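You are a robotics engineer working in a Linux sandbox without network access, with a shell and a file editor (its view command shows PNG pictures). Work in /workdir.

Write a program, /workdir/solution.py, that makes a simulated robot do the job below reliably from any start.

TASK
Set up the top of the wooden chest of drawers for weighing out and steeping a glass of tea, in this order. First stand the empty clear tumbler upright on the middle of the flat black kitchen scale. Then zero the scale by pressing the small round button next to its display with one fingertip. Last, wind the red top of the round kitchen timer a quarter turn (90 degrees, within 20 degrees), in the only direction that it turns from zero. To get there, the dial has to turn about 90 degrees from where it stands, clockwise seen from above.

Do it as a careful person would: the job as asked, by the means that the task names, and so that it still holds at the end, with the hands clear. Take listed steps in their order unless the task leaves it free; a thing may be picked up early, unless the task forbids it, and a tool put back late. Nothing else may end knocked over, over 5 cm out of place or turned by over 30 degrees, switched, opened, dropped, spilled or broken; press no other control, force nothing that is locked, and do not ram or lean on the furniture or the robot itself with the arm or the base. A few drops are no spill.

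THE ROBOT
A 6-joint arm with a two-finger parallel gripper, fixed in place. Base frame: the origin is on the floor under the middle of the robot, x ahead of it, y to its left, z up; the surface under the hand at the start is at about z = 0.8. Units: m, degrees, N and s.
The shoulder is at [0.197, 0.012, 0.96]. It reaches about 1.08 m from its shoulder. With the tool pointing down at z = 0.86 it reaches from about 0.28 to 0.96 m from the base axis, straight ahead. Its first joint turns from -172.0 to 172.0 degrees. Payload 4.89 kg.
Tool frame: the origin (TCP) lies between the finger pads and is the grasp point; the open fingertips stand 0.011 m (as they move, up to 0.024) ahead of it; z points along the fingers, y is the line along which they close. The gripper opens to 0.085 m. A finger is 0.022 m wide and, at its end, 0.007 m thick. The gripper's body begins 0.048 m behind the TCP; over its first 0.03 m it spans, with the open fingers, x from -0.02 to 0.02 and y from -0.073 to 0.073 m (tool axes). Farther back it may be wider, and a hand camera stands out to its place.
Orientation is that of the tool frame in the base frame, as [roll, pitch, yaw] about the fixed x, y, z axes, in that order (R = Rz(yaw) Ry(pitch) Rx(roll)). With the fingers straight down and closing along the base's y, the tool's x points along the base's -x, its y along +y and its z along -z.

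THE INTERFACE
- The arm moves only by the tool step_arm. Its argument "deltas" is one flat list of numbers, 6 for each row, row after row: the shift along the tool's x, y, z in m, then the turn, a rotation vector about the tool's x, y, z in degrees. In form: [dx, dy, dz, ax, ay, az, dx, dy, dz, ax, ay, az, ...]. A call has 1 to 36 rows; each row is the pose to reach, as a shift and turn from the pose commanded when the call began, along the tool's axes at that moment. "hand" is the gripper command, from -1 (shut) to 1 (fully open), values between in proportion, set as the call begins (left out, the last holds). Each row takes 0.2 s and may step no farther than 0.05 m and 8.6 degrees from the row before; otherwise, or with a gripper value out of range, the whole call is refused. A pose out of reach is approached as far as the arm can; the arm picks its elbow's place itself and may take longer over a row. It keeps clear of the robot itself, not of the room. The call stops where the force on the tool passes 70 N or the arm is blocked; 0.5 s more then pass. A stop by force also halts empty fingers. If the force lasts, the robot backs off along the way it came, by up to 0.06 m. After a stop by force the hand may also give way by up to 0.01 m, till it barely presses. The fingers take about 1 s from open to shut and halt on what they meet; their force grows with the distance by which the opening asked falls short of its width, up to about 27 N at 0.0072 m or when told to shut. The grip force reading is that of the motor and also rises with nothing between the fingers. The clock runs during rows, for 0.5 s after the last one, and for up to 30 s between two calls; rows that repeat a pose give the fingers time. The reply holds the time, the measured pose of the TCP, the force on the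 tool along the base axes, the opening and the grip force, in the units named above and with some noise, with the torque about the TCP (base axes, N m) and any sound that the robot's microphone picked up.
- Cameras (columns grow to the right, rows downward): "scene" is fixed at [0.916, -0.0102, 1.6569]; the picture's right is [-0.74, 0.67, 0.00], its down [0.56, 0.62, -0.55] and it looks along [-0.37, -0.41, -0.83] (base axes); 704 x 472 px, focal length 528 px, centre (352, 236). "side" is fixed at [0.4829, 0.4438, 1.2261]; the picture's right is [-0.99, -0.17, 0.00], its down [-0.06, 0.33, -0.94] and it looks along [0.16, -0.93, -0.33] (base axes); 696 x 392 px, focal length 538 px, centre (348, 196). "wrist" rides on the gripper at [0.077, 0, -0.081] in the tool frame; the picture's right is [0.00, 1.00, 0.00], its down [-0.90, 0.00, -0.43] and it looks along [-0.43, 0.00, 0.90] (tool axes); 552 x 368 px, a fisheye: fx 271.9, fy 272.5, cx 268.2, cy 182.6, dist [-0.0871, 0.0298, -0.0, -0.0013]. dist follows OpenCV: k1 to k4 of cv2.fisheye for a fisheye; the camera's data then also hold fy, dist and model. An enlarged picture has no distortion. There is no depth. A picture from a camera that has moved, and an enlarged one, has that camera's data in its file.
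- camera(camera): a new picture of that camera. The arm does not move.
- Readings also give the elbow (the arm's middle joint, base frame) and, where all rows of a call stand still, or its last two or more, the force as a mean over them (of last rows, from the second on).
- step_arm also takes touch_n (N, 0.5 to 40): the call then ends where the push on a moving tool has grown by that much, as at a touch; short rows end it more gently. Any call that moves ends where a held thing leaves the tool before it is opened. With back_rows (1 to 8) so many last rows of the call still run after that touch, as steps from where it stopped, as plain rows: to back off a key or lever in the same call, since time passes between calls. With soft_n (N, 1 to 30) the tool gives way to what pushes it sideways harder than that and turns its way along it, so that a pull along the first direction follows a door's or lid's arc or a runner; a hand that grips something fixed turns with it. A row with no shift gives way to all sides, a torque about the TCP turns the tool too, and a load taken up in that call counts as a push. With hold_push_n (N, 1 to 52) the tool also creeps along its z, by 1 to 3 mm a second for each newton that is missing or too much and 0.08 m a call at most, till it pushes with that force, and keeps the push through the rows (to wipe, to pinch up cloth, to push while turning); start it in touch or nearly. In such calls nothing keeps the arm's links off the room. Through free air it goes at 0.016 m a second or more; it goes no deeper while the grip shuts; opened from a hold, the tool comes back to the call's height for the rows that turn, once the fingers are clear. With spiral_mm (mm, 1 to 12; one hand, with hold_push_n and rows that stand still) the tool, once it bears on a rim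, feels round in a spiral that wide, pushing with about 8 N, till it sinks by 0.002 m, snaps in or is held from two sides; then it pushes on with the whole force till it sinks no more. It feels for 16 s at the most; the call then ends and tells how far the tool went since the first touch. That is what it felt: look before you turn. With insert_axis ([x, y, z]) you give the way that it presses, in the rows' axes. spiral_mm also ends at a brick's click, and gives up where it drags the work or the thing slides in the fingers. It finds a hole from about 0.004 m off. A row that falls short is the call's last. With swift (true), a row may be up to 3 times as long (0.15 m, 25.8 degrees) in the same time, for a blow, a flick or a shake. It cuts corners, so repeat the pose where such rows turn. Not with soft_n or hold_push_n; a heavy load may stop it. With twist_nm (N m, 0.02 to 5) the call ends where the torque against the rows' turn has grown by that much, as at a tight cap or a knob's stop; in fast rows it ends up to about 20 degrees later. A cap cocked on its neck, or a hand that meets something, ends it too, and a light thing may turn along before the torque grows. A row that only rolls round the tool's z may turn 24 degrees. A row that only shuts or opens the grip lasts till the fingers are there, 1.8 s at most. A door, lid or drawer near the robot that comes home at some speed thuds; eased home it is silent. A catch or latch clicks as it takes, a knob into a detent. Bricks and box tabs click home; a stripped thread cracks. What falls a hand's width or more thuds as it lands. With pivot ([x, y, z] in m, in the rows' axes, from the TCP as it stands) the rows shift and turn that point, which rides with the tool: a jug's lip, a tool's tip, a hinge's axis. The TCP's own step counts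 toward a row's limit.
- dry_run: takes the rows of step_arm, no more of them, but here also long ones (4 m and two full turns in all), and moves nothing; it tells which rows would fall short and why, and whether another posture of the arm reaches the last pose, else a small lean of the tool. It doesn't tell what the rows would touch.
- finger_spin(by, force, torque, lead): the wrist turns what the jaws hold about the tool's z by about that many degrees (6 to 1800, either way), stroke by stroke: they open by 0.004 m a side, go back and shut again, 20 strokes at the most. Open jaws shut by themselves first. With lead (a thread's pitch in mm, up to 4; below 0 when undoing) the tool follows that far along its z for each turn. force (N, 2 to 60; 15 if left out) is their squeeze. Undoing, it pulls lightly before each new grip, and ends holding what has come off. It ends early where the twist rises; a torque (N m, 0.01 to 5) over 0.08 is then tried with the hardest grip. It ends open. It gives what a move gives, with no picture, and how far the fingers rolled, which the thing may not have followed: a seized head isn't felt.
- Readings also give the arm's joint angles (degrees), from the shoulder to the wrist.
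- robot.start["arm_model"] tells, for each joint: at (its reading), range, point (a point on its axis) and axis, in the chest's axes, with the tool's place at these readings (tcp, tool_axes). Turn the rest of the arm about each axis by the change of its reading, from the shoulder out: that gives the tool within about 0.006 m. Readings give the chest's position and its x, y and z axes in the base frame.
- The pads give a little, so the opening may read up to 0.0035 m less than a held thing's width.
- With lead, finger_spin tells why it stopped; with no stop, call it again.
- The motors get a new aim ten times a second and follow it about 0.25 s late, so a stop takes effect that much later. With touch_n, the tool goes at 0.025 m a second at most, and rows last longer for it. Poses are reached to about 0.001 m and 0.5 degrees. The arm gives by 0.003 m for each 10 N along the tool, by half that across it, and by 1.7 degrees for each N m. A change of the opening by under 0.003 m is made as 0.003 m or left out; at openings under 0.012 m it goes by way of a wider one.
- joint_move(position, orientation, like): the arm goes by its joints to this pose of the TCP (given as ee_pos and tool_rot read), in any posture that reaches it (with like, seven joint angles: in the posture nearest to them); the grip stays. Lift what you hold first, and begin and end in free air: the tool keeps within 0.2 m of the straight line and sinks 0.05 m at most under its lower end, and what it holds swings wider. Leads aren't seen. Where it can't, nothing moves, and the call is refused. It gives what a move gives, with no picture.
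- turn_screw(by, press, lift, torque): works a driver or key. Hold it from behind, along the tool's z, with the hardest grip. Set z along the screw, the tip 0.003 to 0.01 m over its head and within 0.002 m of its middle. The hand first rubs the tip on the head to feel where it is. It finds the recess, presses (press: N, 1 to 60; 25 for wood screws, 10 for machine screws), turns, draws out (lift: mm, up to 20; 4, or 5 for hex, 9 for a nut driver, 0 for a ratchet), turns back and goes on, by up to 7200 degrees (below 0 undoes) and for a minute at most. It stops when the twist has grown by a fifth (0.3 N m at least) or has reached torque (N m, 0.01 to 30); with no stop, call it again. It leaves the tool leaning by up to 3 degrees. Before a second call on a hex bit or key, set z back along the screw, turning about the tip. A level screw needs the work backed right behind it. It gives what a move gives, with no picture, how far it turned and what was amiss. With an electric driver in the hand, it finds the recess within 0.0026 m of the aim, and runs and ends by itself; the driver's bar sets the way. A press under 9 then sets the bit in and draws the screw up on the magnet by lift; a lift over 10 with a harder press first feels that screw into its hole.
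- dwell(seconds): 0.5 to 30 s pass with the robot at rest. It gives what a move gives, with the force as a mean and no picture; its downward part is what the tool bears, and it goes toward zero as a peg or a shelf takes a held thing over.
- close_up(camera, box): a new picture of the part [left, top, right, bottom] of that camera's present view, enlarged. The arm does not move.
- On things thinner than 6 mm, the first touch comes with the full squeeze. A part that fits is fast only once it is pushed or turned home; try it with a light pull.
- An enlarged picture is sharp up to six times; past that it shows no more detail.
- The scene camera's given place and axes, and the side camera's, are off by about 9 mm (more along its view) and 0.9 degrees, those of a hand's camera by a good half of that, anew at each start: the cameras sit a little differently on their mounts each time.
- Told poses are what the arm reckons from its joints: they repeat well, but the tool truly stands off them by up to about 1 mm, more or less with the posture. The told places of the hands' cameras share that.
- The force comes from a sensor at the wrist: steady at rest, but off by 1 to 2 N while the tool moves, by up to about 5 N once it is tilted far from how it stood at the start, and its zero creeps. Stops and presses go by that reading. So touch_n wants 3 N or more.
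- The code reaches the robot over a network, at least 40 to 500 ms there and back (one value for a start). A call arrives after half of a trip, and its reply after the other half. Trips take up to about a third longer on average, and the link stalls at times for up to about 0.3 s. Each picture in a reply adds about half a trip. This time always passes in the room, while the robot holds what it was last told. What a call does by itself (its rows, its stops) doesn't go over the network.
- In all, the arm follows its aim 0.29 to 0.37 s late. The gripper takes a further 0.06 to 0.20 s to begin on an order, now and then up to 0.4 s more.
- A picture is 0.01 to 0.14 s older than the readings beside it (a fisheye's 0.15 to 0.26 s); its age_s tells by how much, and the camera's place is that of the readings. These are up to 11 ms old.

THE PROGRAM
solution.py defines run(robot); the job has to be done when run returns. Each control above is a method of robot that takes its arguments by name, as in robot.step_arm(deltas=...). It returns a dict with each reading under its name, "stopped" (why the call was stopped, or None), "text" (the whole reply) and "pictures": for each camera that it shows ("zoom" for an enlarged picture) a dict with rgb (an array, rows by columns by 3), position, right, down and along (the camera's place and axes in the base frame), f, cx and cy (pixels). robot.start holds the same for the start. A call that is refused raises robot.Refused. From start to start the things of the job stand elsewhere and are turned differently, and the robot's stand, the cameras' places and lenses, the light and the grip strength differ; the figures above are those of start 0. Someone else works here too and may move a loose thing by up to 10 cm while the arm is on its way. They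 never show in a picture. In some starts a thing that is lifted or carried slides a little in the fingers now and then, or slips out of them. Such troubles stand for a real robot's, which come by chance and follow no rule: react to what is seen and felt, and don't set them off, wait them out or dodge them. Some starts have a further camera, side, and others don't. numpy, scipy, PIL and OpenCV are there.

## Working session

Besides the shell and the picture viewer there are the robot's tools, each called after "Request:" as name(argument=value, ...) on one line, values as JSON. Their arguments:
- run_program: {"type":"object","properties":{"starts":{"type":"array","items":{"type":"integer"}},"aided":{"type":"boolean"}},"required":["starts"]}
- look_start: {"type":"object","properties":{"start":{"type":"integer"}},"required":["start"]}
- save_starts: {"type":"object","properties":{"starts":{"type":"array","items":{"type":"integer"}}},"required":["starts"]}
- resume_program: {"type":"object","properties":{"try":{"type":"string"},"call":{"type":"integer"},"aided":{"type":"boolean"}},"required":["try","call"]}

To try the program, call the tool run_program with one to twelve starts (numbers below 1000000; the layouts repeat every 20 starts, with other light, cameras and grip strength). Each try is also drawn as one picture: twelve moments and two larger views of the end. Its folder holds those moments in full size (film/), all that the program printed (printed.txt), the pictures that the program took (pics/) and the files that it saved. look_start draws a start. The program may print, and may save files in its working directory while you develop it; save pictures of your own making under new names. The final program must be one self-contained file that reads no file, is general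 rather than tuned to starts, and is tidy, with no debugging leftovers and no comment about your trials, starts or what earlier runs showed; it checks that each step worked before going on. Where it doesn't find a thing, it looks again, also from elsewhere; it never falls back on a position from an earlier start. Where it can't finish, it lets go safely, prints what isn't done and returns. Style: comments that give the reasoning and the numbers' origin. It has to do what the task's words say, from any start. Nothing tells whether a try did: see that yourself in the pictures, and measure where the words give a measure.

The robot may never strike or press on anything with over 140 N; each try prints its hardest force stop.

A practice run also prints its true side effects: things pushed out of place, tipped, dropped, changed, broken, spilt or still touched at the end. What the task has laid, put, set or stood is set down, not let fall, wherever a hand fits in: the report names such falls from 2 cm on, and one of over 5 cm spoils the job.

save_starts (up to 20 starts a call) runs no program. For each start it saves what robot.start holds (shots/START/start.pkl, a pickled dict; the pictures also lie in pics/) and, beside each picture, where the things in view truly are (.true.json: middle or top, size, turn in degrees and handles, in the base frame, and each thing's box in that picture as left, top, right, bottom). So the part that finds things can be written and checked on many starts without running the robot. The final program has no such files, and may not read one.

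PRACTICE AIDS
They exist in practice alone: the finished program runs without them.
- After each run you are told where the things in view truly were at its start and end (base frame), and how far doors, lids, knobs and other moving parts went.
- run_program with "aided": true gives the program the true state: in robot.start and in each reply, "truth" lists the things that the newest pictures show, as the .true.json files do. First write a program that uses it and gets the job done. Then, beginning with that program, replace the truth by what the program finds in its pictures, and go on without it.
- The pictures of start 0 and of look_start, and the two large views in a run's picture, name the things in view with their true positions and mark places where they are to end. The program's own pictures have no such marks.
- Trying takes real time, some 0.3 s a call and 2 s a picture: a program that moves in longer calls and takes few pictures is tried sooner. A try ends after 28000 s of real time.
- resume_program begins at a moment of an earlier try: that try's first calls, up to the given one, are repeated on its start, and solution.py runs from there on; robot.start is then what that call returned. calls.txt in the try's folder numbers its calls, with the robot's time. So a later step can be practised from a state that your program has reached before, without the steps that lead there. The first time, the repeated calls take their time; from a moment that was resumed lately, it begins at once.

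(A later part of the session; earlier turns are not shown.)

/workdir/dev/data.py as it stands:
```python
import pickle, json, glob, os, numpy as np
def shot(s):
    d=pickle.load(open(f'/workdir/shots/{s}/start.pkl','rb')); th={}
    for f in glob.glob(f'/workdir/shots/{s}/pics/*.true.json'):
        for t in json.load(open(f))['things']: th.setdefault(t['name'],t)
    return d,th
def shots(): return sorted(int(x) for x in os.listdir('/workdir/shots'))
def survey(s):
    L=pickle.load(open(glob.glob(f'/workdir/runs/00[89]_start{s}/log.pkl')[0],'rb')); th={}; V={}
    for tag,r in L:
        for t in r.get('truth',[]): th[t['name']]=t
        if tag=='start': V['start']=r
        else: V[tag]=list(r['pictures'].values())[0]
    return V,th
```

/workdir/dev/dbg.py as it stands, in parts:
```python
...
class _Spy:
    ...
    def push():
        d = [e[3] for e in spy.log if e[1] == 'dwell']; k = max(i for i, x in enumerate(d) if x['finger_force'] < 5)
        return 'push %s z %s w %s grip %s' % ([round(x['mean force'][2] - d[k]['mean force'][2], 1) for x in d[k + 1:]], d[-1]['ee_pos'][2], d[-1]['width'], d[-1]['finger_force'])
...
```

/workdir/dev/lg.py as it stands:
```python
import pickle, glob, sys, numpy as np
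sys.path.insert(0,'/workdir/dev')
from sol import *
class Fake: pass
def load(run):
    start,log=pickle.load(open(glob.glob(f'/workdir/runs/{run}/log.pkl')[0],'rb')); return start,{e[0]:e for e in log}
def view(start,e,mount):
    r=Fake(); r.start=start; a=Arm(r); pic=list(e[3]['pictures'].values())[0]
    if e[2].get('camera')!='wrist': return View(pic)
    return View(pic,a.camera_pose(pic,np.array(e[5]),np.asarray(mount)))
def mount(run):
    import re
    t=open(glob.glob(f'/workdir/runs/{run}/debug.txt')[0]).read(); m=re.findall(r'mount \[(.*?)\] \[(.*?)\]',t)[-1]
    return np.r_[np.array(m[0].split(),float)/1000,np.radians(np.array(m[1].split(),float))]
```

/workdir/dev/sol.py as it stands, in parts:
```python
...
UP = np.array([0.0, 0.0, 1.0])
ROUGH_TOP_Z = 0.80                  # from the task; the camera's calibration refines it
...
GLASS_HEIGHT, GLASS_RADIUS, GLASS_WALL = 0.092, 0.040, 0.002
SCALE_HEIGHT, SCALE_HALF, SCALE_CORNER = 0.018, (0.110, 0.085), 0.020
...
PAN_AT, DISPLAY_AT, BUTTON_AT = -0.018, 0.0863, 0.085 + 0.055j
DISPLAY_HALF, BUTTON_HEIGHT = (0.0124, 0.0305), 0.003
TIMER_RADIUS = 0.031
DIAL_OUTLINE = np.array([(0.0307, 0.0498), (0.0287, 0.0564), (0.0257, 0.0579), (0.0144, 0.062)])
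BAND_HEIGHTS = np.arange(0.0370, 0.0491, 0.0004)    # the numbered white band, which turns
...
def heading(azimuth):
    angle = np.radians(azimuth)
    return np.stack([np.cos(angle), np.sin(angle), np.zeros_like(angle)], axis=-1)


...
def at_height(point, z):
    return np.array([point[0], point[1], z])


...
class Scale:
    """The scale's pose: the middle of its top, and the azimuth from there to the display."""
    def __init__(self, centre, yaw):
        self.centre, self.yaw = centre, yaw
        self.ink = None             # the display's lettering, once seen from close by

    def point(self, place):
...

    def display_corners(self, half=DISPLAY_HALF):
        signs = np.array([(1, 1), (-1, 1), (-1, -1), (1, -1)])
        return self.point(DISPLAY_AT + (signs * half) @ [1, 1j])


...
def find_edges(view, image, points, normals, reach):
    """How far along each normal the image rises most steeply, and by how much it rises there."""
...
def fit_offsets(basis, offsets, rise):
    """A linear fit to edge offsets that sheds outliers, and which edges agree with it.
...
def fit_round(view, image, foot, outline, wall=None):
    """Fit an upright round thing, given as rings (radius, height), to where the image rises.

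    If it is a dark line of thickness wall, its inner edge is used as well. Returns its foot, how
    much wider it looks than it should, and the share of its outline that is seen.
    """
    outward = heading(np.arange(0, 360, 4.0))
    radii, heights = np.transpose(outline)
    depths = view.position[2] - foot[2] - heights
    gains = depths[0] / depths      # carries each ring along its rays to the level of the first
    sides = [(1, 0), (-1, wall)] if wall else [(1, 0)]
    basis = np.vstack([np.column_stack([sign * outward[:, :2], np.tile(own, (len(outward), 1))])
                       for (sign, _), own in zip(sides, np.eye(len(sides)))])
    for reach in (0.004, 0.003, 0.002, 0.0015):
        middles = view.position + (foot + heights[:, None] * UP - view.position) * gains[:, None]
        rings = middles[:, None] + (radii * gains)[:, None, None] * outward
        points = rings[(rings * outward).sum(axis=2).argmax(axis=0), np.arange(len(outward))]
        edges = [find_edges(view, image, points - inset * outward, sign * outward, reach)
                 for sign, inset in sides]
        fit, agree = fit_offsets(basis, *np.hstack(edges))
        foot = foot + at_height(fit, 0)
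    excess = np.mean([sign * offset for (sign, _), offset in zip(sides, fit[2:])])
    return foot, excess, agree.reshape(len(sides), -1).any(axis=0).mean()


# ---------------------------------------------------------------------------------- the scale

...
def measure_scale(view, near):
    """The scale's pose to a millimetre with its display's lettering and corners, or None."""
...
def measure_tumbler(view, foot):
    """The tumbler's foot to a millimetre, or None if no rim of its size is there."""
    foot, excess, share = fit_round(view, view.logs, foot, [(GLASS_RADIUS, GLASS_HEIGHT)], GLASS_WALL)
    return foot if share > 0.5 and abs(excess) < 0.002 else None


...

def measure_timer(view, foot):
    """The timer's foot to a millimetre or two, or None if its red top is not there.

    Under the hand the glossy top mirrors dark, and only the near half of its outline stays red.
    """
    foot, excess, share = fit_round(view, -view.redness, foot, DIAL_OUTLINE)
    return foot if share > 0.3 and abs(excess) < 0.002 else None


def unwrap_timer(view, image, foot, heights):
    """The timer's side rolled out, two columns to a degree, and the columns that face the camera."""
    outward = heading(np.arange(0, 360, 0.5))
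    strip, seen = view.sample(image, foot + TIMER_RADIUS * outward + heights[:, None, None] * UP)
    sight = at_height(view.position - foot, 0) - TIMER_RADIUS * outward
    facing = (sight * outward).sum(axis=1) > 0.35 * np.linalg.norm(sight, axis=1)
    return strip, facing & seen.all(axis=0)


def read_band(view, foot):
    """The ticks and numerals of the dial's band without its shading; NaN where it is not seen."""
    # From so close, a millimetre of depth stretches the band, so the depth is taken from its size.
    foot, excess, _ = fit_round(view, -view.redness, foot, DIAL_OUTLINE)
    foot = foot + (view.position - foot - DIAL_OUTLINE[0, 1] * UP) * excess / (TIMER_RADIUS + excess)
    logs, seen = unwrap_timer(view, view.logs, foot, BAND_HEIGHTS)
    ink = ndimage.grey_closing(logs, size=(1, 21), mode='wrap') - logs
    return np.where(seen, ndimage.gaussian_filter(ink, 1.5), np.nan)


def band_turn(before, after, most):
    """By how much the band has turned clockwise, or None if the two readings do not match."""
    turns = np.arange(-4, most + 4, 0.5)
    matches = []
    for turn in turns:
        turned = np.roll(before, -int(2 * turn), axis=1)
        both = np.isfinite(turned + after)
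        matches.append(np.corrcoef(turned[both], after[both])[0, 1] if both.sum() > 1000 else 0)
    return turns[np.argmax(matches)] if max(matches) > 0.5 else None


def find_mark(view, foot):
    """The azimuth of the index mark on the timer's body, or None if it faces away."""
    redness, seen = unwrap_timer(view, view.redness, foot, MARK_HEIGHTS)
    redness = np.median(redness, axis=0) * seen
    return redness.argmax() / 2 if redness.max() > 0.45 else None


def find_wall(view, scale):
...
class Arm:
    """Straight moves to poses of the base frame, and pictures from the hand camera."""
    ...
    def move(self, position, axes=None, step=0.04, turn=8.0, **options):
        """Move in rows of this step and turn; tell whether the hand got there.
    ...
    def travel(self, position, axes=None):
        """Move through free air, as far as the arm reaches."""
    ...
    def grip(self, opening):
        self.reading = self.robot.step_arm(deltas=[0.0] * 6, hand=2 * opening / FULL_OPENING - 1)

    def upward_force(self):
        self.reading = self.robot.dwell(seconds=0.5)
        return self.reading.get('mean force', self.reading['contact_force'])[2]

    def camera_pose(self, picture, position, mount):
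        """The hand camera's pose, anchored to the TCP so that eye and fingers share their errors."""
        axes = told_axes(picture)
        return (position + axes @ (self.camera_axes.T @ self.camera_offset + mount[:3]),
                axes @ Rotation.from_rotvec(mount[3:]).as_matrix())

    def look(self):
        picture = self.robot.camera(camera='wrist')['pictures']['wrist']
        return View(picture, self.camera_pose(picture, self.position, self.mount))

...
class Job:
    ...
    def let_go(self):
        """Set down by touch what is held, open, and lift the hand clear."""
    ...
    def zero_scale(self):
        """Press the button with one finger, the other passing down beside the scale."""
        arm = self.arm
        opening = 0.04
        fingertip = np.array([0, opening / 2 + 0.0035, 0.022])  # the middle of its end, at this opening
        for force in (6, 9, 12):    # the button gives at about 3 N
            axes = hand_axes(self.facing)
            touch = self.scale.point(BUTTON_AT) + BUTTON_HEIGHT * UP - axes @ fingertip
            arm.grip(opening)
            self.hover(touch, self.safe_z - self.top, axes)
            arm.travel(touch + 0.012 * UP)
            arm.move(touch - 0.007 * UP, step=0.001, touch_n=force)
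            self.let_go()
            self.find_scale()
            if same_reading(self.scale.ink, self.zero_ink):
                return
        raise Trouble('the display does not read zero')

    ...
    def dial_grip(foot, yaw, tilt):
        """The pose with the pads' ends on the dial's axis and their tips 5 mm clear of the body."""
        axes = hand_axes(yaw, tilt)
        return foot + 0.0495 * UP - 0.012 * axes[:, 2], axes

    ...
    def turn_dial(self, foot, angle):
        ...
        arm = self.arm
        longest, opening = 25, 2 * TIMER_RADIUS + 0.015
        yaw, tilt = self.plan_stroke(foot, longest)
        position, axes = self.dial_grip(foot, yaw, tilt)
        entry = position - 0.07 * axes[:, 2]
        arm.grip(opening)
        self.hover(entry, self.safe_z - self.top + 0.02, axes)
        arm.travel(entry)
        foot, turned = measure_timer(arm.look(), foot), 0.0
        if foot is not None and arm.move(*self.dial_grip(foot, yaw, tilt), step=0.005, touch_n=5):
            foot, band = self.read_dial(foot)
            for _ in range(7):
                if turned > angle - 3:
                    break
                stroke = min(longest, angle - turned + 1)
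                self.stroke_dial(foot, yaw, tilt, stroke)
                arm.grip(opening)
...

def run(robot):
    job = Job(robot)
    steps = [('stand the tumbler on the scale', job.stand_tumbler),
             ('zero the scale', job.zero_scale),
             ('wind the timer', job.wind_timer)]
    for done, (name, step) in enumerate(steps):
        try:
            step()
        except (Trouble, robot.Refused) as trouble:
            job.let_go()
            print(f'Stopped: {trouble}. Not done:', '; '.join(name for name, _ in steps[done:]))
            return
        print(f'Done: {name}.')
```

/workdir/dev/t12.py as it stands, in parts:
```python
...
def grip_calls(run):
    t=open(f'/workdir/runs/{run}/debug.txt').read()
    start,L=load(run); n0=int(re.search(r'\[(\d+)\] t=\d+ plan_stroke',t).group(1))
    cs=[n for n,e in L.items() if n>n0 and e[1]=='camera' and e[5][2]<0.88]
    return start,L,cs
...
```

```bash
cd /workdir && for r in runs/015_start*; do echo $r $(grep -o "tilt [0-9]*" $r/debug.txt | head -1); sed -n '/plan_stroke/,$p' $r/debug.txt | grep fit_round | awk '{printf "%s(%s,%s e%s s%s) ", $1,$5,$7,$9,$11} END {print ""}'; done; cat dev/t9.py dev/t10.py dev/t11.py
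```

```text
runs/015_start21 tilt 0
[64](0.2,0.3 e0.3 s1.00) [66](1.0,0.8 e0.8 s0.64) [66](1.0,0.7 e0.8 s0.62) [76](0.3,0.3 e0.8 s0.57) [76](0.3,0.3 e0.8 s0.58) [86](0.3,0.6 e0.7 s0.62) [86](0.4,0.6 e0.7 s0.63) [98](0.1,0.9 e0.7 s0.59) [98](0.1,0.9 e0.7 s0.60) [108](0.5,0.3 e0.8 s0.60) [108](0.5,0.3 e0.8 s0.62) [113](0.5,0.3 e-0.1 s1.00) [116](0.3,-1.9 e-0.1 s0.86) 
runs/015_start22 tilt 20
[66](0.4,0.1 e-0.1 s0.77) [68](0.4,0.2 e0.1 s0.48) [68](0.4,0.2 e0.1 s0.47) [78](1.1,0.6 e0.4 s0.47) [78](1.1,0.6 e0.4 s0.47) [88](0.1,-0.1 e0.1 s0.48) [88](0.0,-0.2 e0.1 s0.48) [98](1.3,-0.4 e0.4 s0.47) [98](1.3,-0.4 e0.4 s0.47) [108](0.8,-0.4 e0.1 s0.47) [108](0.8,-0.4 e0.1 s0.47) [113](0.4,-0.6 e-0.2 s0.96) 
runs/015_start23 tilt 20
[61](1.1,0.6 e0.3 s0.71) [63](1.9,1.0 e0.9 s0.49) [63](2.0,1.1 e0.9 s0.49) [73](2.3,1.1 e0.9 s0.49) [73](2.3,1.1 e0.9 s0.49) [83](1.7,1.1 e0.8 s0.47) [83](1.8,1.1 e0.8 s0.47) [93](1.9,1.3 e0.9 s0.49) [93](1.9,1.3 e0.9 s0.49) [103](1.5,0.8 e0.9 s0.48) [103](1.4,0.8 e0.9 s0.49) [108](0.6,0.3 e-0.1 s1.00) 
runs/015_start24 tilt 0
[74](-1.0,-0.1 e0.0 s0.99) [76](-0.2,-0.0 e0.6 s0.48) [76](-0.2,-0.0 e0.6 s0.48) [86](-0.3,0.4 e0.7 s0.48) [86](-0.3,0.4 e0.7 s0.48) [96](0.0,0.3 e0.7 s0.48) [96](0.0,0.3 e0.7 s0.48) [106](0.1,0.4 e0.6 s0.48) [106](0.2,0.5 e0.6 s0.48) [116](0.4,0.5 e0.7 s0.48) [116](0.4,0.5 e0.7 s0.48) 
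runs/015_start25 tilt 0
[64](0.2,-0.1 e0.3 s0.96) [66](1.0,-0.1 e0.8 s0.61) [66](1.0,-0.1 e0.8 s0.61) [76](1.3,0.3 e0.9 s0.59) [76](1.2,0.3 e0.9 s0.59) [86](1.2,-0.1 e0.9 s0.58) [86](1.2,-0.1 e0.9 s0.58) [96](1.5,-0.1 e0.9 s0.58) [96](1.5,-0.1 e0.9 s0.58) [106](1.4,0.5 e1.0 s0.56) [106](1.4,0.4 e0.9 s0.58) [111](0.7,0.8 e-0.1 s0.89) [114](0.5,-0.8 e-0.1 s0.89) 
runs/015_start26 tilt 0
[61](-0.0,-0.0 e-0.4 s0.98) [63](-0.1,0.5 e-0.3 s0.53) [63](-0.1,0.4 e-0.3 s0.52) [73](-0.4,0.5 e-0.4 s0.52) [73](-0.3,0.5 e-0.3 s0.52) [83](-0.1,-0.2 e-0.3 s0.52) [83](0.0,-0.2 e-0.3 s0.52) [93](0.4,0.8 e-0.3 s0.53) [93](0.5,0.8 e-0.2 s0.51) [103](-0.6,0.4 e-0.3 s0.54) [103](-0.6,0.4 e-0.3 s0.56) [108](-1.1,0.6 e-0.2 s0.60) 
runs/015_start27 tilt 20
[61](0.4,0.1 e-0.7 s0.80) [63](-1.4,-0.6 e-1.0 s0.47) [63](-1.5,-0.6 e-1.0 s0.47) [73](-2.0,-1.0 e-1.0 s0.47) [73](-2.0,-1.0 e-1.0 s0.47) [83](-1.6,-0.1 e-1.0 s0.47) [83](-1.6,-0.1 e-1.0 s0.47) [93](-1.6,-0.5 e-1.0 s0.47) [93](-1.5,-0.5 e-1.0 s0.47) [105](-1.6,-0.6 e-1.0 s0.47) [105](-1.7,-0.6 e-1.0 s0.47) [110](-0.7,-0.9 e-0.4 s1.00) 
runs/015_start29 tilt 0
[64](-0.0,-0.6 e-0.3 s1.00) [66](0.1,-0.4 e-0.1 s0.54) [66](0.1,-0.4 e-0.1 s0.54) [76](0.2,-0.7 e-0.1 s0.56) [76](0.3,-0.7 e-0.1 s0.57) [86](0.4,-0.7 e-0.1 s0.57) [86](0.4,-0.7 e-0.2 s0.57) [96](0.4,-0.8 e-0.2 s0.56) [96](0.4,-0.7 e-0.2 s0.56) [106](-0.1,-0.1 e-0.1 s0.54) [106](-0.1,-0.0 e-0.1 s0.54) [111](0.1,0.0 e-0.3 s1.00) [114](0.2,-0.9 e-0.2 s0.98) 
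runs/015_start30 tilt 18
[64](0.4,-0.8 e0.5 s0.74) [66](2.4,-0.5 e1.0 s0.49) [66](2.4,-0.5 e1.0 s0.49) [76](2.8,0.2 e1.1 s0.42) [76](2.8,0.2 e1.1 s0.47) [86](2.3,0.1 e1.1 s0.44) [86](2.3,0.1 e1.1 s0.44) [96](2.3,-0.3 e1.0 s0.47) [96](2.4,-0.3 e1.0 s0.40) [106](3.0,-0.2 e1.1 s0.32) [106](3.0,-0.2 e1.1 s0.30) [111](1.3,0.6 e-0.0 s0.90) [114](1.2,-2.1 e0.1 s0.97) 
runs/015_start31 tilt 18
[79](0.3,0.2 e0.6 s0.79) [81](2.2,0.4 e1.1 s0.37) [81](2.2,0.4 e1.0 s0.42) [91](2.8,0.7 e1.1 s0.41) [91](2.8,0.7 e1.1 s0.36) [101](2.7,-0.1 e1.1 s0.49) [101](2.7,-0.1 e1.0 s0.49) [113](3.8,0.7 e1.1 s0.06) [114](3.8,0.8 e1.1 s0.01) 
import sys, time; sys.path.insert(0,'dev')
from data import *; from sol import *
np.set_printoptions(precision=1,suppress=True,linewidth=200)
cal=pickle.load(open('dev/cal.pkl','rb'))
def cv(pic,m):
    A=told_axes(pic); return View(pic,(pic['position']+A@m[:3],A@Rotation.from_rotvec(m[3:]).as_matrix()))
def e(p,q): return 'None' if p is None else '%.1f/%.1f'%((p-q)@heading(-45.)*1000,(p-q)@heading(45.)*1000)
for s in range(20,30):
    V,th=survey(s); m=cal[s][:6]; pan=np.array(th['kitchen scale pan']['top']); g=at_height(th['tumbler']['centre'],0.8); d=at_height(th['dial']['centre'],0.8)
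    sc=[measure_scale(cv(V[k],m),at_height(pan,0.8)) for k in ['C0','C1','C2','C3','C4','M']]
    print(s,'scale',[e(x and x.point(PAN_AT),pan) for x in sc],[round(np.corrcoef(x.ink.ravel(),sc[0].ink.ravel())[0,1],2) for x in sc if x])
    S=sc[0]; print('   wall',[np.round(find_wall(cv(V[k],m),S) or 0,3).tolist() for k in ['C4','K1','K0','K2','M']])
    o=''
    for k in ['T0','T1','M']:
        v=cv(V[k],m); c=spot_tumbler(v,g+[0.02,0.01,0],0.12,S); r=[fit_round(v,v.logs,x,[(GLASS_RADIUS,GLASS_HEIGHT)]) for x in c]
        o+=' | '+k+' '+'; '.join('%s %.1f %.2f'%(e(x[0],g),x[1]*1000,x[2]) for x in r)
    print('   glass',o); o=''
    for k in ['K0','K1','K2']:
        v=cv(V[k],m); c=spot_timer(v,d,0.13); r=[fit_round(v,-v.redness,x,DIAL_OUTLINE) for x in c]
        o+=' | '+k+' '+e(c[0],d)+' '+'; '.join('%s %.1f %.2f'%(e(x[0],d),x[1]*1000,x[2]) for x in r)+' mark %s'%find_mark(cv(V[k+'z'],m),r[0][0])
    print('   timer',o,th['kitchen timer']['yaw'])
    c=plan_route(cv(V['M'],m),g,pan,S); print('   route off',e(c,(g+pan)/2))
import sys, time; sys.path.insert(0,'dev')
from data import *; from lg import *
import sol
cal=pickle.load(open('dev/cal.pkl','rb'))
def cv(pic,m):
    A=told_axes(pic); return View(pic,(pic['position']+A@m[:3],A@Rotation.from_rotvec(m[3:]).as_matrix()))
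def e(p,q): return 'None' if p is None else '%.1f/%.1f'%((p-q)@heading(-45.)*1000,(p-q)@heading(45.)*1000)
bp=sol.best_places; last=[]
def bp2(score,grid,floor):
    r=bp(score,grid,floor); last[:]=[score[np.unravel_index(level_distance(grid,p).argmin(),score.shape)] for p in r]; return r
sol.best_places=bp2
def test(v,g,S):
    c=spot_tumbler(v,at_height(g,0.8)+[0.02,0.01,0],0.12,S); r=[fit_round(v,v.logs,x,[(GLASS_RADIUS,GLASS_HEIGHT)],GLASS_WALL) for x in c]
    return '; '.join('(%.2f) %s %.1f %.2f'%(l,e(x[0],g),x[1]*1000,x[2]) for x,l in zip(r,last))
for s in range(20,30):
    V,th=survey(s); m=cal[s][:6]; pan=np.array(th['kitchen scale pan']['top']); g=at_height(th['tumbler']['centre'],0.8)
    S=Scale(pan+0.018*heading(135.),135.)
    print(s,*[' | '+k+' '+test(cv(V[k],m),g,S) for k in ['T0','T1','M']])
for run,cs in (('011_start20',(19,23,36,37,39)),('011_start28',(19,23,33,46,47,49))):
    start,L=load(run); m=mount(run)
    for c in cs:
        if not L[c][3]['pictures']: continue
        th=L[c][4]; g=np.array(th['tumbler']['centre']); g[2]-=0.046; pan=np.array(th['kitchen scale pan']['top']); S=Scale(pan+0.018*heading(135.),135.)
        print(run,c,L[c][2],test(view(start,L[c],m),g,S))
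import sys, re; sys.path.insert(0,'dev')
from lg import *; import sol; from mont import mont
ims=[]
for run in sys.argv[1:]:
    start,L=load(run); f=glob.glob(f'runs/{run}/debug.txt') or glob.glob(f'runs/{run}/printed.txt'); t=open(f[0]).read()
    m=re.findall(r'calibrate: (\S+) n=\d mount \[(.*?)\] \[(.*?)\]',t)[-1]; top=float(m[0])-0.0185; m=np.r_[np.array(m[1].split(),float)/1000,np.radians(np.array(m[2].split(),float))]
    cs=[int(c) for c in re.findall(r'\[(\d+)\] band_turn',t)]; cs=[max(int(c) for c in re.findall(r'\[(\d+)\] fit_round',t) if int(c)<cs[0])]+cs
    prev=None; o=[]
    for c in cs:
        v=view(start,L[c],m); th=L[c][4]; foot=measure_timer(v,at_height(th['dial']['centre'],top)); b=read_band(v,foot); ang=th['dial']['now']-th['kitchen timer']['yaw']
        if prev: o.append((band_turn(prev[0],b,27),round(ang-prev[1],1)))
        prev=(b,ang); k=np.isfinite(b[0]); ims.append(np.nan_to_num(255-np.roll(b,0,1)[::-1]*400,nan=128).clip(0,255).astype(np.uint8)[:,100:460])
    print(run,[(float(a),b) for a,b in o],'sum',sum(a for a,b in o),round(sum(b for a,b in o),1))
mont([np.dstack([i]*3) for i in ims[:10]],range(10),'pics/a.png',2,(720,66))
```

```bash
cd /workdir && cp dev/sol.py dev/sol_v1.py && python3 - <<'EOF'
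p='dev/sol.py'; s=open(p).read()
old=s[s.index("    sides = [(1, 0), (-1, wall)] if wall else [(1, 0)]"):s.index("# ---------------------------------------------------------------------------------- the scale")]
new='''    signs, excesses = np.array([1, -1] if wall else [1]), np.zeros(2 if wall else 1)
    basis = np.vstack([np.column_stack([sign * outward[:, :2], np.tile(own, (len(outward), 1))])
                       for sign, own in zip(signs, np.diag(signs))])
    for reach in (0.004, 0.003, 0.002, 0.0015):
        middles = view.position + (foot + heights[:, None] * UP - view.position) * gains[:, None]
        rings = middles[:, None] + (radii * gains)[:, None, None] * outward
        points = rings[(rings * outward).sum(axis=2).argmax(axis=0), np.arange(len(outward))]
        edges = [find_edges(view, image, points + (excess - inset) * outward, sign * outward, reach)
                 for sign, excess, inset in zip(signs, excesses, (0, wall))]
        fit, agree = fit_offsets(basis, *np.hstack(edges))
        foot, excesses = foot + at_height(fit, 0), excesses + fit[2:]
    return foot, excesses.mean(), agree.reshape(len(signs), -1).any(axis=0).mean()


'''
s=s.replace(old,new); open(p,'w').write(s)
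EOF
sed -i "s#return np.r_\[np.array(m\[0\]#return np.r_[np.array(m[0]#" dev/lg.py
python3 - <<'EOF'
p='/workdir/dev/lg.py'; s=open(p).read()
s=s.replace("glob.glob(f'/workdir/runs/{run}/debug.txt')[0]","(glob.glob(f'/workdir/runs/{run}/debug.txt')+glob.glob(f'/workdir/runs/{run}/printed.txt'))[0]")
open(p,'w').write(s)
EOF
python3 dev/t10.py 2>&1 | cut -c1-260
cat > dev/t14.py <<'EOF'
import sys,re; sys.path.insert(0,'/workdir/dev')
from t12 import *
import sol
# re-run all logged round fits with the present code
for run in sys.argv[1:]:
    start,L,cs=grip_calls(run); m=mount(run); t=open(f'/workdir/runs/{run}/debug.txt').read()
    top=float(re.findall(r'calibrate: (\S+)',t)[-1])-0.0185; o=[]; prev=None; tt=[]
    for c in cs:
        v=view(start,L[c],m); th=L[c][4]; tr=at_height(th['dial']['centre'],top)
        f,ex,sh=fit_round(v,-v.redness,tr,DIAL_OUTLINE); d=(f-tr)*1000
        o.append('(%.1f,%.1f e%.1f s%.2f)'%(d@heading(-45.),d@heading(45.),ex*1000,sh))
        b=read_band(v,tr); ang=th['dial']['now']-th['kitchen timer']['yaw']
        if prev and b is not None: tt.append((float(band_turn(prev[0],b,27)),round(ang-prev[1],1)))
        prev=(b,ang)
    print(run,*o); print('    ',tt,'sum',sum(a for a,b in tt),round(sum(b for a,b in tt),1))
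EOF
python3 dev/t14.py $(cd runs; ls -d 015_*)
```

```text
20  | T0 (0.91) -1.7/0.1 -0.2 0.98; (0.34) -24.8/138.9 -0.2 0.11; (0.33) 47.2/207.9 0.1 0.14  | T1 (0.73) -0.9/0.2 0.6 0.88; (0.40) 24.0/144.3 1.8 0.17  | M (0.86) -1.6/-0.1 -0.2 0.76
21  | T0 (0.85) -0.9/0.6 -0.5 0.93  | T1 (0.84) -0.4/0.7 -0.1 0.86; (0.39) 34.2/179.4 -1.3 0.18  | M (0.88) -1.0/1.5 -0.3 0.83
22  | T0 (0.82) -2.0/-1.1 -0.6 0.89; (0.32) 66.5/35.3 0.0 0.31  | T1 (0.70) -1.8/-1.0 -0.4 0.73  | M (0.49) -1.3/0.5 -0.5 0.71
23  | T0 (0.94) 2.0/0.8 -0.0 0.88; (0.38) 43.6/204.9 0.3 0.17; (0.30) -28.0/143.7 -0.3 0.14  | T1 (0.54) 3.0/0.9 0.9 0.84; (0.46) 33.2/166.0 2.3 0.22; (0.38) -20.5/78.2 -1.4 0.26  | M (1.00) 1.3/0.7 -0.2 0.97; (0.31) 5.7/137.5 -0.3 0.18; (0.31) -52.3/136.0 5.2
24  | T0 (0.82) -1.1/-0.5 -0.2 0.89  | T1 (0.74) -0.1/-0.8 0.3 0.73  | M (0.96) -1.2/-0.9 0.1 0.76
25  | T0 (0.85) 0.4/0.7 -0.1 0.97; (0.34) -24.9/150.2 -1.0 0.23; (0.33) 50.2/200.6 -2.0 0.20  | T1 (0.80) 1.0/0.5 0.7 0.84; (0.38) 29.1/139.9 2.7 0.20; (0.34) -27.2/80.9 -0.5 0.22  | M (0.97) -0.2/0.9 -0.1 0.87; (0.33) -57.4/138.0 1.2 0.14; (0.32) -2.9/135.6 0
26  | T0 (0.77) 0.3/0.1 -0.6 0.78; (0.30) 85.7/-18.5 -0.2 0.31  | T1 (0.81) 0.2/0.2 -0.3 0.73  | M (0.78) 1.3/0.6 -0.2 0.79
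27  | T0 (0.48) -0.2/-0.0 -1.4 0.91; (0.38) 51.8/184.4 -1.2 0.16  | T1 (0.49) -1.0/-0.2 -1.8 0.91; (0.47) 82.9/76.6 -1.6 0.19; (0.41) 29.7/149.1 -0.5 0.14  | M (0.50) 2.2/2.3 -1.5 0.97; (0.35) 14.6/79.5 -0.3 0.19
28  | T0 (0.57) -2.6/-0.4 -1.1 0.87  | T1 (0.58) -2.8/-0.2 -1.1 0.83  | M (0.85) -1.6/1.9 -0.4 0.79
29  | T0 (0.78) -2.0/-1.2 -0.4 0.84; (0.35) 74.5/-6.7 -0.5 0.34  | T1 (0.62) -1.8/-0.9 0.0 0.64  | M (0.87) -1.9/-0.0 -0.1 0.81
011_start20 19 {'camera': 'wrist'} (0.98) -0.9/1.0 -0.4 0.97; (0.34) -24.9/145.4 -0.4 0.21; (0.31) 32.8/210.5 -0.9 0.11
011_start20 23 {'camera': 'wrist'} (0.97) -0.9/0.9 -0.2 0.90; (0.31) -44.9/188.0 1.9 0.11; (0.30) 38.0/185.8 -0.9 0.10
011_start20 36 {'camera': 'wrist'} (0.73) -0.8/0.1 -0.2 0.79; (0.40) 66.5/44.3 0.6 0.16; (0.36) -57.7/83.4 0.3 0.11
011_start20 37 {'camera': 'scene'} (0.62) 3.5/26.1 -0.8 0.90; (0.51) -51.5/61.6 -2.3 0.34; (0.46) 52.9/-84.7 -0.8 0.37
011_start20 39 {'camera': 'wrist'} (0.81) -0.5/0.3 -0.3 0.77; (0.35) -121.3/5.5 -2.7 0.19; (0.35) 74.7/-29.1 1.1 0.16
011_start28 19 {'camera': 'wrist'} (0.55) -2.0/-1.7 -0.9 0.80
011_start28 23 {'camera': 'wrist'} (0.53) -2.1/-1.6 -1.2 0.86
011_start28 33 {'camera': 'wrist'} (0.55) -1.9/-1.4 -1.1 0.82
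011_start28 46 {'camera': 'wrist'} (0.74) -0.8/-1.0 -1.1 0.89; (0.57) 65.7/38.0 0.8 0.21; (0.48) 66.3/-39.8 0.5 0.16
011_start28 47 {'camera': 'scene'} (0.69) -11.2/-6.8 -0.3 0.78; (0.59) -23.1/49.8 -2.3 0.36; (0.47) 54.0/-44.8 -1.4 0.32
011_start28 49 {'camera': 'wrist'} (0.70) -5.4/-1.5 -0.4 0.26; (0.54) 66.5/40.0 1.0 0.29; (0.51) 66.0/-55.5 1.0 0.17
015_start21 (1.0,0.8 e0.8 s0.62) (0.3,0.3 e0.8 s0.53) (0.3,0.6 e0.8 s0.56) (0.1,0.9 e0.8 s0.56) (0.4,0.3 e0.8 s0.56)
     [(24.5, 24.5), (24.0, 24.5), (24.5, 24.0), (21.0, 20.5)] sum 94.0 93.5
015_start22 (0.5,0.2 e0.1 s0.49) (1.1,0.5 e0.3 s0.47) (0.1,-0.2 e0.1 s0.47) (1.3,-0.4 e0.4 s0.47) (0.8,-0.4 e0.1 s0.47)
     [(24.5, 24.4), (24.0, 23.3), (24.0, 24.5), (22.0, 21.6)] sum 94.5 93.8
015_start23 (1.9,1.0 e1.0 s0.47) (2.3,1.1 e1.1 s0.47) (1.6,1.0 e0.8 s0.46) (1.8,1.3 e1.0 s0.47) (1.5,0.8 e1.1 s0.47)
     [(24.5, 24.4), (23.0, 23.8), (24.0, 23.9), (22.0, 22.5)] sum 93.5 94.6
015_start24 (-0.2,0.0 e0.6 s0.49) (-0.3,0.4 e0.6 s0.49) (0.0,0.4 e0.6 s0.48) (0.1,0.5 e0.6 s0.48) (0.4,0.6 e0.6 s0.48)
     [(24.5, 24.4), (24.5, 24.8), (24.5, 24.2), (21.0, 20.6)] sum 94.5 94.0
015_start25 (1.1,-0.0 e0.9 s0.56) (1.4,0.4 e1.1 s0.56) (1.3,-0.2 e1.1 s0.54) (1.6,-0.2 e1.0 s0.57) (1.5,0.4 e1.1 s0.53)
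     [(25.0, 25.1), (24.0, 24.0), (24.0, 23.6), (20.5, 20.2)] sum 93.5 92.9
015_start26 (-0.0,0.4 e-0.3 s0.51) (-0.3,0.5 e-0.3 s0.52) (0.0,-0.2 e-0.3 s0.51) (0.5,0.8 e-0.2 s0.51) (-0.5,0.4 e-0.3 s0.52)
     [(25.0, 25.5), (24.5, 23.8), (24.5, 24.2), (20.5, 20.7)] sum 94.5 94.2
015_start27 (-1.6,-0.6 e-1.7 s0.47) (-2.2,-1.1 e-1.7 s0.47) (-1.8,-0.2 e-1.6 s0.47) (-1.8,-0.6 e-1.8 s0.47) (-1.8,-0.7 e-1.7 s0.47)
     [(25.0, 24.5), (24.5, 24.1), (24.5, 24.5), (23.0, 22.9)] sum 97.0 96.0
015_start29 (0.2,-0.4 e-0.1 s0.57) (0.4,-0.7 e-0.1 s0.54) (0.5,-0.6 e-0.1 s0.57) (0.4,-0.7 e-0.2 s0.54) (-0.0,0.0 e-0.1 s0.54)
     [(24.5, 24.4), (24.5, 24.0), (24.0, 23.9), (21.5, 22.0)] sum 94.5 94.3
015_start30 (2.6,-0.4 e1.8 s0.48) (3.1,0.3 e1.9 s0.48) (2.6,0.2 e1.9 s0.48) (2.6,-0.2 e1.9 s0.49) (3.2,-0.1 e2.0 s0.47)
     [(24.0, 25.0), (23.5, 23.8), (24.0, 24.1), (18.5, 18.8)] sum 90.0 91.7
015_start31 (2.3,0.4 e1.9 s0.47) (2.8,0.6 e1.8 s0.49) (2.9,-0.2 e1.9 s0.47) (4.1,0.8 e2.2 s0.47) (4.0,0.7 e2.1 s0.47)
     [(24.5, 25.1), (24.5, 24.4), (24.0, 24.5), (0.0, 0.0)] sum 73.0 74.0
```

```bash
cd /workdir && cat > dev/t15.py <<'EOF'
import sys,re; sys.path.insert(0,'/workdir/dev')
from t12 import *
import sol
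np.set_printoptions(precision=2,suppress=True,linewidth=220)
def calib(arm,sightings,scale,prior=None,zs=0.004):
    def misses(x):
        mount, model = x[:6], Scale(x[6:9], x[9]).display_corners(x[10:])
        errors = []
        for view, position, corners in sightings:
            eye, axes = arm.camera_pose(view.picture, position, mount)
            rays = (corners - view.position) @ view.axes @ axes.T
            errors.append((eye + rays * (x[8] - eye[2]) / rays[:, 2:] - model)[:, :2].ravel())
        return np.concatenate(errors)
    def weighted(x):
        r=np.r_[misses(x) / 0.0003, x[:3] / 0.004, x[3:6] / np.radians(0.4),(x[8] - 0.8185) / zs]
        if prior: r=np.r_[r,(x[10:]-prior[0])/prior[1]]
        return r
    guess = np.r_[np.zeros(6), scale.centre, scale.yaw, DISPLAY_HALF]
    fit = optimize.least_squares(weighted, guess, x_scale='jac').x
    return fit,misses(fit).std()
def sightings_of(run):
    start,L=load(run); t=open(f'/workdir/runs/{run}/debug.txt').read()
    n=int(re.search(r'\[(\d+)\] t=\d+ calibrate',t).group(1)); r=Fake(); r.start=start; arm=Arm(r); S=[]
    for c in range(n-8,n+1,2):
        v=view(start,L[c],np.zeros(6)); pan=np.array(L[c][4]['kitchen scale pan']['top']); sc=measure_scale(v,at_height(pan,0.8))
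        if sc: S.append((v,np.array(L[c][5]),sc.corners)); scale=sc
    return start,L,arm,S,scale,t
def judge(start,L,t,fit):
    top=fit[8]-0.0185; o=''
    n0=int(re.search(r'\[(\d+)\] t=\d+ plan_stroke',t).group(1)); cs=[n for n,e in L.items() if n>n0 and e[1]=='camera'][:2]
    g=int(re.findall(r'\[(\d+)\] t=\d+ grip_tumbler: True',t)[-1]); g=max(n for n,e in L.items() if n<g and e[1]=='camera')
    for c,nm in [(g,'tumbler')]+[(c,'dial') for c in cs]:
        v=view(start,L[c],fit[:6]); tr=at_height(L[c][4][nm]['centre'],top)
        f,ex,sh=fit_round(v,-v.redness,tr,DIAL_OUTLINE) if nm=='dial' else fit_round(v,v.logs,tr,[(GLASS_RADIUS,GLASS_HEIGHT)],GLASS_WALL); d=(f-tr)*1000
        o+=' %s(%4.1f,%4.1f e%4.1f)'%(nm[0],d@heading(-45.),d@heading(45.),ex*1000)
    return o
if __name__=='__main__':
  for run in sys.argv[1:]:
    start,L,arm,S,scale,t=sightings_of(run)
    for prior,zs in ((None,0.004),((np.array(DISPLAY_HALF),0.00005),0.004)):
        fit,sd=calib(arm,S,scale,prior,zs)
        print(run,'z %.4f'%fit[8],'half',fit[10:]*1000,'mount',fit[:3]*1000,'sd %.2f'%(sd*1000),judge(start,L,t,fit))
EOF
python3 dev/t15.py $(cd runs; ls -d 015_*)
```

```text
015_start21 z 0.8176 half [12.27 30.49] mount [ 1.58  0.88 -1.48] sd 0.16  t(-0.1,-0.1 e 0.6) d( 0.2, 0.3 e 0.3) d( 1.0, 0.7 e 0.8)
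015_start21 z 0.8176 half [12.36 30.51] mount [ 1.59  0.83 -1.9 ] sd 0.17  t( 0.0,-0.1 e 0.8) d( 0.3, 0.3 e 0.4) d( 1.2, 0.8 e 1.0)
015_start22 z 0.8189 half [12.39 30.39] mount [-6.97 -2.51 -7.37] sd 0.20  t(-0.9,-0.9 e-0.3) d( 0.4, 0.1 e-0.1) d( 0.8, 0.4 e 0.4)
015_start22 z 0.8189 half [12.41 30.49] mount [-7.   -2.64 -8.18] sd 0.20  t(-0.7,-0.9 e 0.0) d( 0.5, 0.2 e 0.1) d( 0.9, 0.4 e 0.5)
015_start23 z 0.8191 half [12.34 30.32] mount [-3.58  1.97  1.79] sd 0.20  t( 1.0, 0.9 e 0.2) d( 1.2, 0.7 e 0.4) d( 2.0, 1.0 e 1.0)
015_start23 z 0.8191 half [12.4  30.49] mount [-3.62  1.81  0.42] sd 0.20  t( 1.4, 0.9 e 0.8) d( 1.3, 0.7 e 0.6) d( 2.6, 1.2 e 1.6)
015_start24 z 0.8180 half [12.39 30.39] mount [0.92 0.2  4.4 ] sd 0.12  t(-0.9,-0.1 e 0.2) d(-1.0,-0.1 e 0.0) d(-0.2, 0.0 e 0.5)
015_start24 z 0.8180 half [12.41 30.49] mount [0.92 0.1  3.67] sd 0.12  t(-0.7,-0.1 e 0.5) d(-0.9,-0.1 e 0.2) d( 0.1, 0.2 e 0.8)
015_start25 z 0.8187 half [12.4  30.55] mount [ 7.34 -0.67  2.59] sd 0.12  t( 0.3,-0.2 e 0.7) d( 0.2,-0.1 e 0.3) d( 1.1,-0.0 e 0.9)
015_start25 z 0.8187 half [12.39 30.5 ] mount [ 7.32 -0.62  2.92] sd 0.12  t( 0.2,-0.1 e 0.6) d( 0.2,-0.1 e 0.2) d( 0.9,-0.1 e 0.7)
015_start26 z 0.8193 half [12.46 30.31] mount [ 2.31  1.99 -6.28] sd 0.17  t(-0.6,-0.1 e-0.7) d(-0.0, 0.0 e-0.5) d(-0.1, 0.4 e-0.3)
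015_start26 z 0.8192 half [12.44 30.48] mount [ 2.33  1.85 -7.42] sd 0.17  t(-0.3,-0.1 e-0.3) d( 0.0, 0.0 e-0.3) d( 0.2, 0.5 e 0.1)
015_start27 z 0.8191 half [11.96 29.54] mount [-3.94 -2.17 -7.04] sd 0.20  t(-2.6, 0.3 e-2.1) d( 0.2, 0.1 e-1.1) d(-1.7,-0.6 e-1.7)
015_start27 z 0.8188 half [12.38 30.48] mount [ -4.18  -3.47 -14.98] sd 0.19  t(-0.5, 0.4 e 0.6) d( 1.0, 0.3 e 0.5) d( 1.7, 0.4 e 1.0)
015_start29 z 0.8181 half [12.3  30.17] mount [-2.87 -0.34 -1.28] sd 0.13  t(-1.0,-0.2 e-0.4) d(-0.1,-0.5 e-0.3) d( 0.1,-0.4 e-0.1)
015_start29 z 0.8181 half [12.41 30.49] mount [-2.9  -0.71 -3.79] sd 0.14  t(-0.4,-0.2 e 0.5) d( 0.1,-0.5 e 0.1) d( 0.9,-0.2 e 0.7)
015_start30 z 0.8178 half [12.47 30.64] mount [-1.9  -4.63  6.18] sd 0.13  t( 0.7,-0.5 e 1.2) d( 0.5,-0.8 e 0.7) d( 2.8,-0.3 e 1.9)
015_start30 z 0.8178 half [12.41 30.5 ] mount [-1.9  -4.46  7.3 ] sd 0.12  t( 0.3,-0.5 e 0.7) d( 0.4,-0.8 e 0.4) d( 2.1,-0.5 e 1.4)
015_start31 z 0.8180 half [12.5  30.78] mount [ 1.39 -2.89  1.24] sd 0.16  t( 0.7,-0.3 e 1.2) d( 0.4, 0.2 e 0.7) d( 2.3, 0.4 e 1.9)
015_start31 z 0.8180 half [12.4  30.51] mount [ 1.34 -2.59  3.39] sd 0.16  t( 0.1,-0.4 e 0.5) d( 0.2, 0.1 e 0.3) d( 1.3, 0.2 e 1.2)
```

```bash
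cd /workdir && sed -i 's#x\[:3\] / 0.004#x[:3] / [0.004,0.004,0.008]#; s#for prior,zs in .*#for prior,zs in (((np.array([0.01235,0.0303]),0.000001),0.004),):#' dev/t15.py && python3 dev/t15.py $(cd runs; ls -d 015_* 014_*)
```

```text
014_start20 z 0.8187 half [12.35 30.3 ] mount [0.96 3.26 2.  ] sd 0.15  t(-0.1, 1.2 e 0.2) d( 0.1, 0.7 e 0.2) d( 1.5, 1.1 e 0.9)
015_start21 z 0.8176 half [12.35 30.3 ] mount [ 1.56  1.02 -0.37] sd 0.19  t(-0.4,-0.1 e 0.1) d( 0.2, 0.3 e 0.1) d( 0.6, 0.7 e 0.4)
015_start22 z 0.8190 half [12.35 30.3 ] mount [-6.95 -2.37 -6.78] sd 0.20  t(-1.0,-0.9 e-0.4) d( 0.4, 0.1 e-0.2) d( 0.3, 0.2 e 0.0)
015_start23 z 0.8191 half [12.35 30.3 ] mount [-3.58  1.97  1.94] sd 0.20  t( 1.0, 0.9 e 0.2) d( 1.1, 0.6 e 0.3) d( 2.0, 1.1 e 1.0)
015_start24 z 0.8180 half [12.35 30.3 ] mount [0.91 0.29 5.23] sd 0.12  t(-1.1,-0.1 e-0.1) d(-1.0,-0.1 e-0.2) d(-0.5,-0.1 e 0.2)
015_start25 z 0.8187 half [12.35 30.3 ] mount [ 7.25 -0.45  4.5 ] sd 0.12  t(-0.3,-0.1 e 0.0) d( 0.1,-0.1 e-0.1) d( 0.4,-0.1 e 0.2)
015_start26 z 0.8193 half [12.35 30.3 ] mount [ 2.3   2.05 -6.  ] sd 0.18  t(-0.7,-0.1 e-0.8) d(-0.0,-0.0 e-0.5) d(-0.2, 0.3 e-0.4)
015_start27 z 0.8189 half [12.35 30.3 ] mount [ -4.14  -3.21 -13.87] sd 0.19  t(-0.8, 0.4 e 0.2) d( 0.9, 0.3 e 0.2) d( 1.2, 0.2 e 0.7)
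015_start29 z 0.8181 half [12.35 30.3 ] mount [-2.88 -0.49 -2.37] sd 0.13  t(-0.8,-0.2 e-0.0) d(-0.0,-0.5 e-0.1) d( 0.5,-0.3 e 0.3)
015_start30 z 0.8178 half [12.35 30.3 ] mount [-1.9  -4.26  8.93] sd 0.12  t(-0.2,-0.5 e 0.0) d( 0.3,-0.8 e 0.1) d( 1.1,-0.8 e 0.6)
015_start31 z 0.8180 half [12.35 30.3 ] mount [ 1.31 -2.39  5.04] sd 0.17  t(-0.4,-0.3 e-0.2) d( 0.1, 0.1 e-0.0) d( 0.4, 0.0 e 0.5)
```

```bash
cd /workdir && python3 - <<'EOF'
p='dev/sol.py'; s=open(p).read()
def rep(old,new):
    global s
    assert s.count(old)==1,(s.count(old),old)
    s=s.replace(old,new)
def between(a,b,new):
    global s
    i=s.index(a); j=s.index(b,i); s=s[:i]+new+s[j:]
rep("(0.0124, 0.0305), 0.003","(0.01235, 0.0303), 0.003")
rep("""        self.ink = None             # the display's lettering, once seen from close by
""","""        self.ink = self.corners = None      # the display's lettering and corners, once seen close
""")
rep("def display_corners(self, half=DISPLAY_HALF):","def display_corners(self):")
rep("(signs * half) @ [1, 1j]","(signs * DISPLAY_HALF) @ [1, 1j]")
rep("Scale(x[6:9], x[9]).display_corners(x[10:])","Scale(x[6:9], x[9]).display_corners()")
between("        def weighted(x):","        fit = optimize",'''        def weighted(x):
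            """Each error against its usual size; a camera is told worst along its view."""
            return np.r_[misses(x) / 0.0003, x[:3] / [0.004, 0.004, 0.008], x[3:6] / np.radians(0.4),
                         (x[8] - ROUGH_TOP_Z - SCALE_HEIGHT) / 0.004]

        guess = np.r_[self.mount, scale.centre, scale.yaw]
''')
rep("return foot if share > 0.5 and abs(excess) < 0.002 else None","return foot if share > 0.5 and abs(excess) < 0.003 else None")
between("def measure_timer(view, foot):","def unwrap_timer",'''def measure_timer(view, foot):
    """The timer's foot to a millimetre or two, or None if its red top is not there."""
    foot, excess, share = fit_round(view, -view.redness, foot, DIAL_OUTLINE)
    return foot if share > 0.35 and abs(excess) < 0.003 else None


''')
between("def read_band(view, foot):","def find_mark",'''def read_band(view, foot):
    """The ticks and numerals of the dial's band, seen from between the fingers; NaN where hidden.

    Returns None if the dial is not there. Under the hand its glossy top mirrors dark, so only
    the near half of its outline counts.
    """
    foot, excess, share = fit_round(view, -view.redness, foot, DIAL_OUTLINE)
    if share < 0.25 or abs(excess) > 0.004:
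        return None
    # From so close, a millimetre of depth stretches the band, so the depth is taken from its size.
    foot = foot + (view.position - foot - DIAL_OUTLINE[0, 1] * UP) * excess / (TIMER_RADIUS + excess)
    logs, seen = unwrap_timer(view, view.logs, foot, BAND_HEIGHTS)
    ink = ndimage.grey_closing(logs, size=(1, 21), mode='wrap') - logs      # takes out the shading
    return np.where(seen, ndimage.gaussian_filter(ink, 1.5), np.nan)


def band_turn(before, after, most):
    """By how much the band has turned clockwise, or None if the two readings do not match."""
    turns = np.arange(-4, most + 4, 0.5)
    matches = []
    for turn in turns:
        turned = np.roll(before, -int(2 * turn), axis=1)
        both = np.isfinite(turned + after)
        matches.append(np.corrcoef(turned[both], after[both])[0, 1] if both.sum() > 1000 else 0)
    return turns[np.argmax(matches)] if max(matches) > 0.5 else None


''')
rep("""            arm.travel(touch + 0.012 * UP)
            arm.move(touch - 0.007 * UP, step=0.001, touch_n=force)
""","""            if arm.move(touch + 0.012 * UP, step=0.005, touch_n=5):
                arm.move(touch - 0.007 * UP, step=0.001, touch_n=force)
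""")
between("        foot, turned = measure_timer(arm.look(), foot), 0.0","def run(robot):",'''        foot, band, turned = measure_timer(arm.look(), foot), None, 0.0
        if foot is not None and arm.move(*self.dial_grip(foot, yaw, tilt), step=0.005, touch_n=5):
            band = read_band(arm.look(), foot)
        for _ in range(7):
            if band is None or turned > angle - 3:
                break
            stroke = min(longest, angle - turned + 1)
            held = self.stroke_dial(foot, yaw, tilt, stroke)
            arm.grip(opening)
            arm.move(*self.dial_grip(foot, yaw, tilt), turn=6)
            if not held:
                break
            before, band = band, read_band(arm.look(), foot)
            turn = None if band is None else band_turn(before, band, stroke)
            # A firm grip was felt, so an unread stroke counts in full: the dial is never overwound.
            turned += stroke if turn is None else turn
        arm.move(entry, step=0.015)
        self.let_go()
        return turned

    def stroke_dial(self, foot, yaw, tilt, stroke):
        """Grip the dial, press the timer on the top so that its body stays, and turn.

        Tells whether it did; nothing is turned without the right width and a firm push.
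        """
        arm = self.arm
        position, axes = self.dial_grip(foot, yaw, tilt)
        free = arm.upward_force()
        arm.grip(0)
        if abs(arm.width - 2 * TIMER_RADIUS) > 0.004:
            return False
        # The arm gives about 1 mm for 2 N. With 4 N the body still creeps; with 7 N it holds.
        for depth in (0.004, 0.006, 0.008):
            arm.move(position - depth * UP)
            if arm.upward_force() - free > 6:
                position, axes = self.dial_grip(foot, yaw - stroke, tilt)
                arm.move(position - depth * UP, axes, turn=5)
                arm.move(position)
                return True
        return False


''')
open(p,'w').write(s)
EOF
cat dev/sol.py dev/dbg.py > solution.py; python3 -c "import ast;ast.parse(open('solution.py').read())"; sed -n '/def turn_dial/,/def stroke_dial/p' dev/sol.py
```

```text
    def turn_dial(self, foot, angle):
        """Turn the dial clockwise in short strokes; return the turn that its band showed.

        A stroke under 30 degrees, the spacing of the long ticks, can be read off the band beyond
        doubt, and needs little room. Nothing is done if the timer is no longer where it was.
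        """
        arm = self.arm
        longest, opening = 25, 2 * TIMER_RADIUS + 0.015
        yaw, tilt = self.plan_stroke(foot, longest)
        position, axes = self.dial_grip(foot, yaw, tilt)
        entry = position - 0.07 * axes[:, 2]
        arm.grip(opening)
        self.hover(entry, self.safe_z - self.top + 0.02, axes)
        arm.travel(entry)
        foot, band, turned = measure_timer(arm.look(), foot), None, 0.0
        if foot is not None and arm.move(*self.dial_grip(foot, yaw, tilt), step=0.005, touch_n=5):
            band = read_band(arm.look(), foot)
        for _ in range(7):
            if band is None or turned > angle - 3:
                break
            stroke = min(longest, angle - turned + 1)
            held = self.stroke_dial(foot, yaw, tilt, stroke)
            arm.grip(opening)
            arm.move(*self.dial_grip(foot, yaw, tilt), turn=6)
            if not held:
                break
            before, band = band, read_band(arm.look(), foot)
            turn = None if band is None else band_turn(before, band, stroke)
            # A firm grip was felt, so an unread stroke counts in full: the dial is never overwound.
            turned += stroke if turn is None else turn
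        arm.move(entry, step=0.015)
        self.let_go()
        return turned

    def stroke_dial(self, foot, yaw, tilt, stroke):
```

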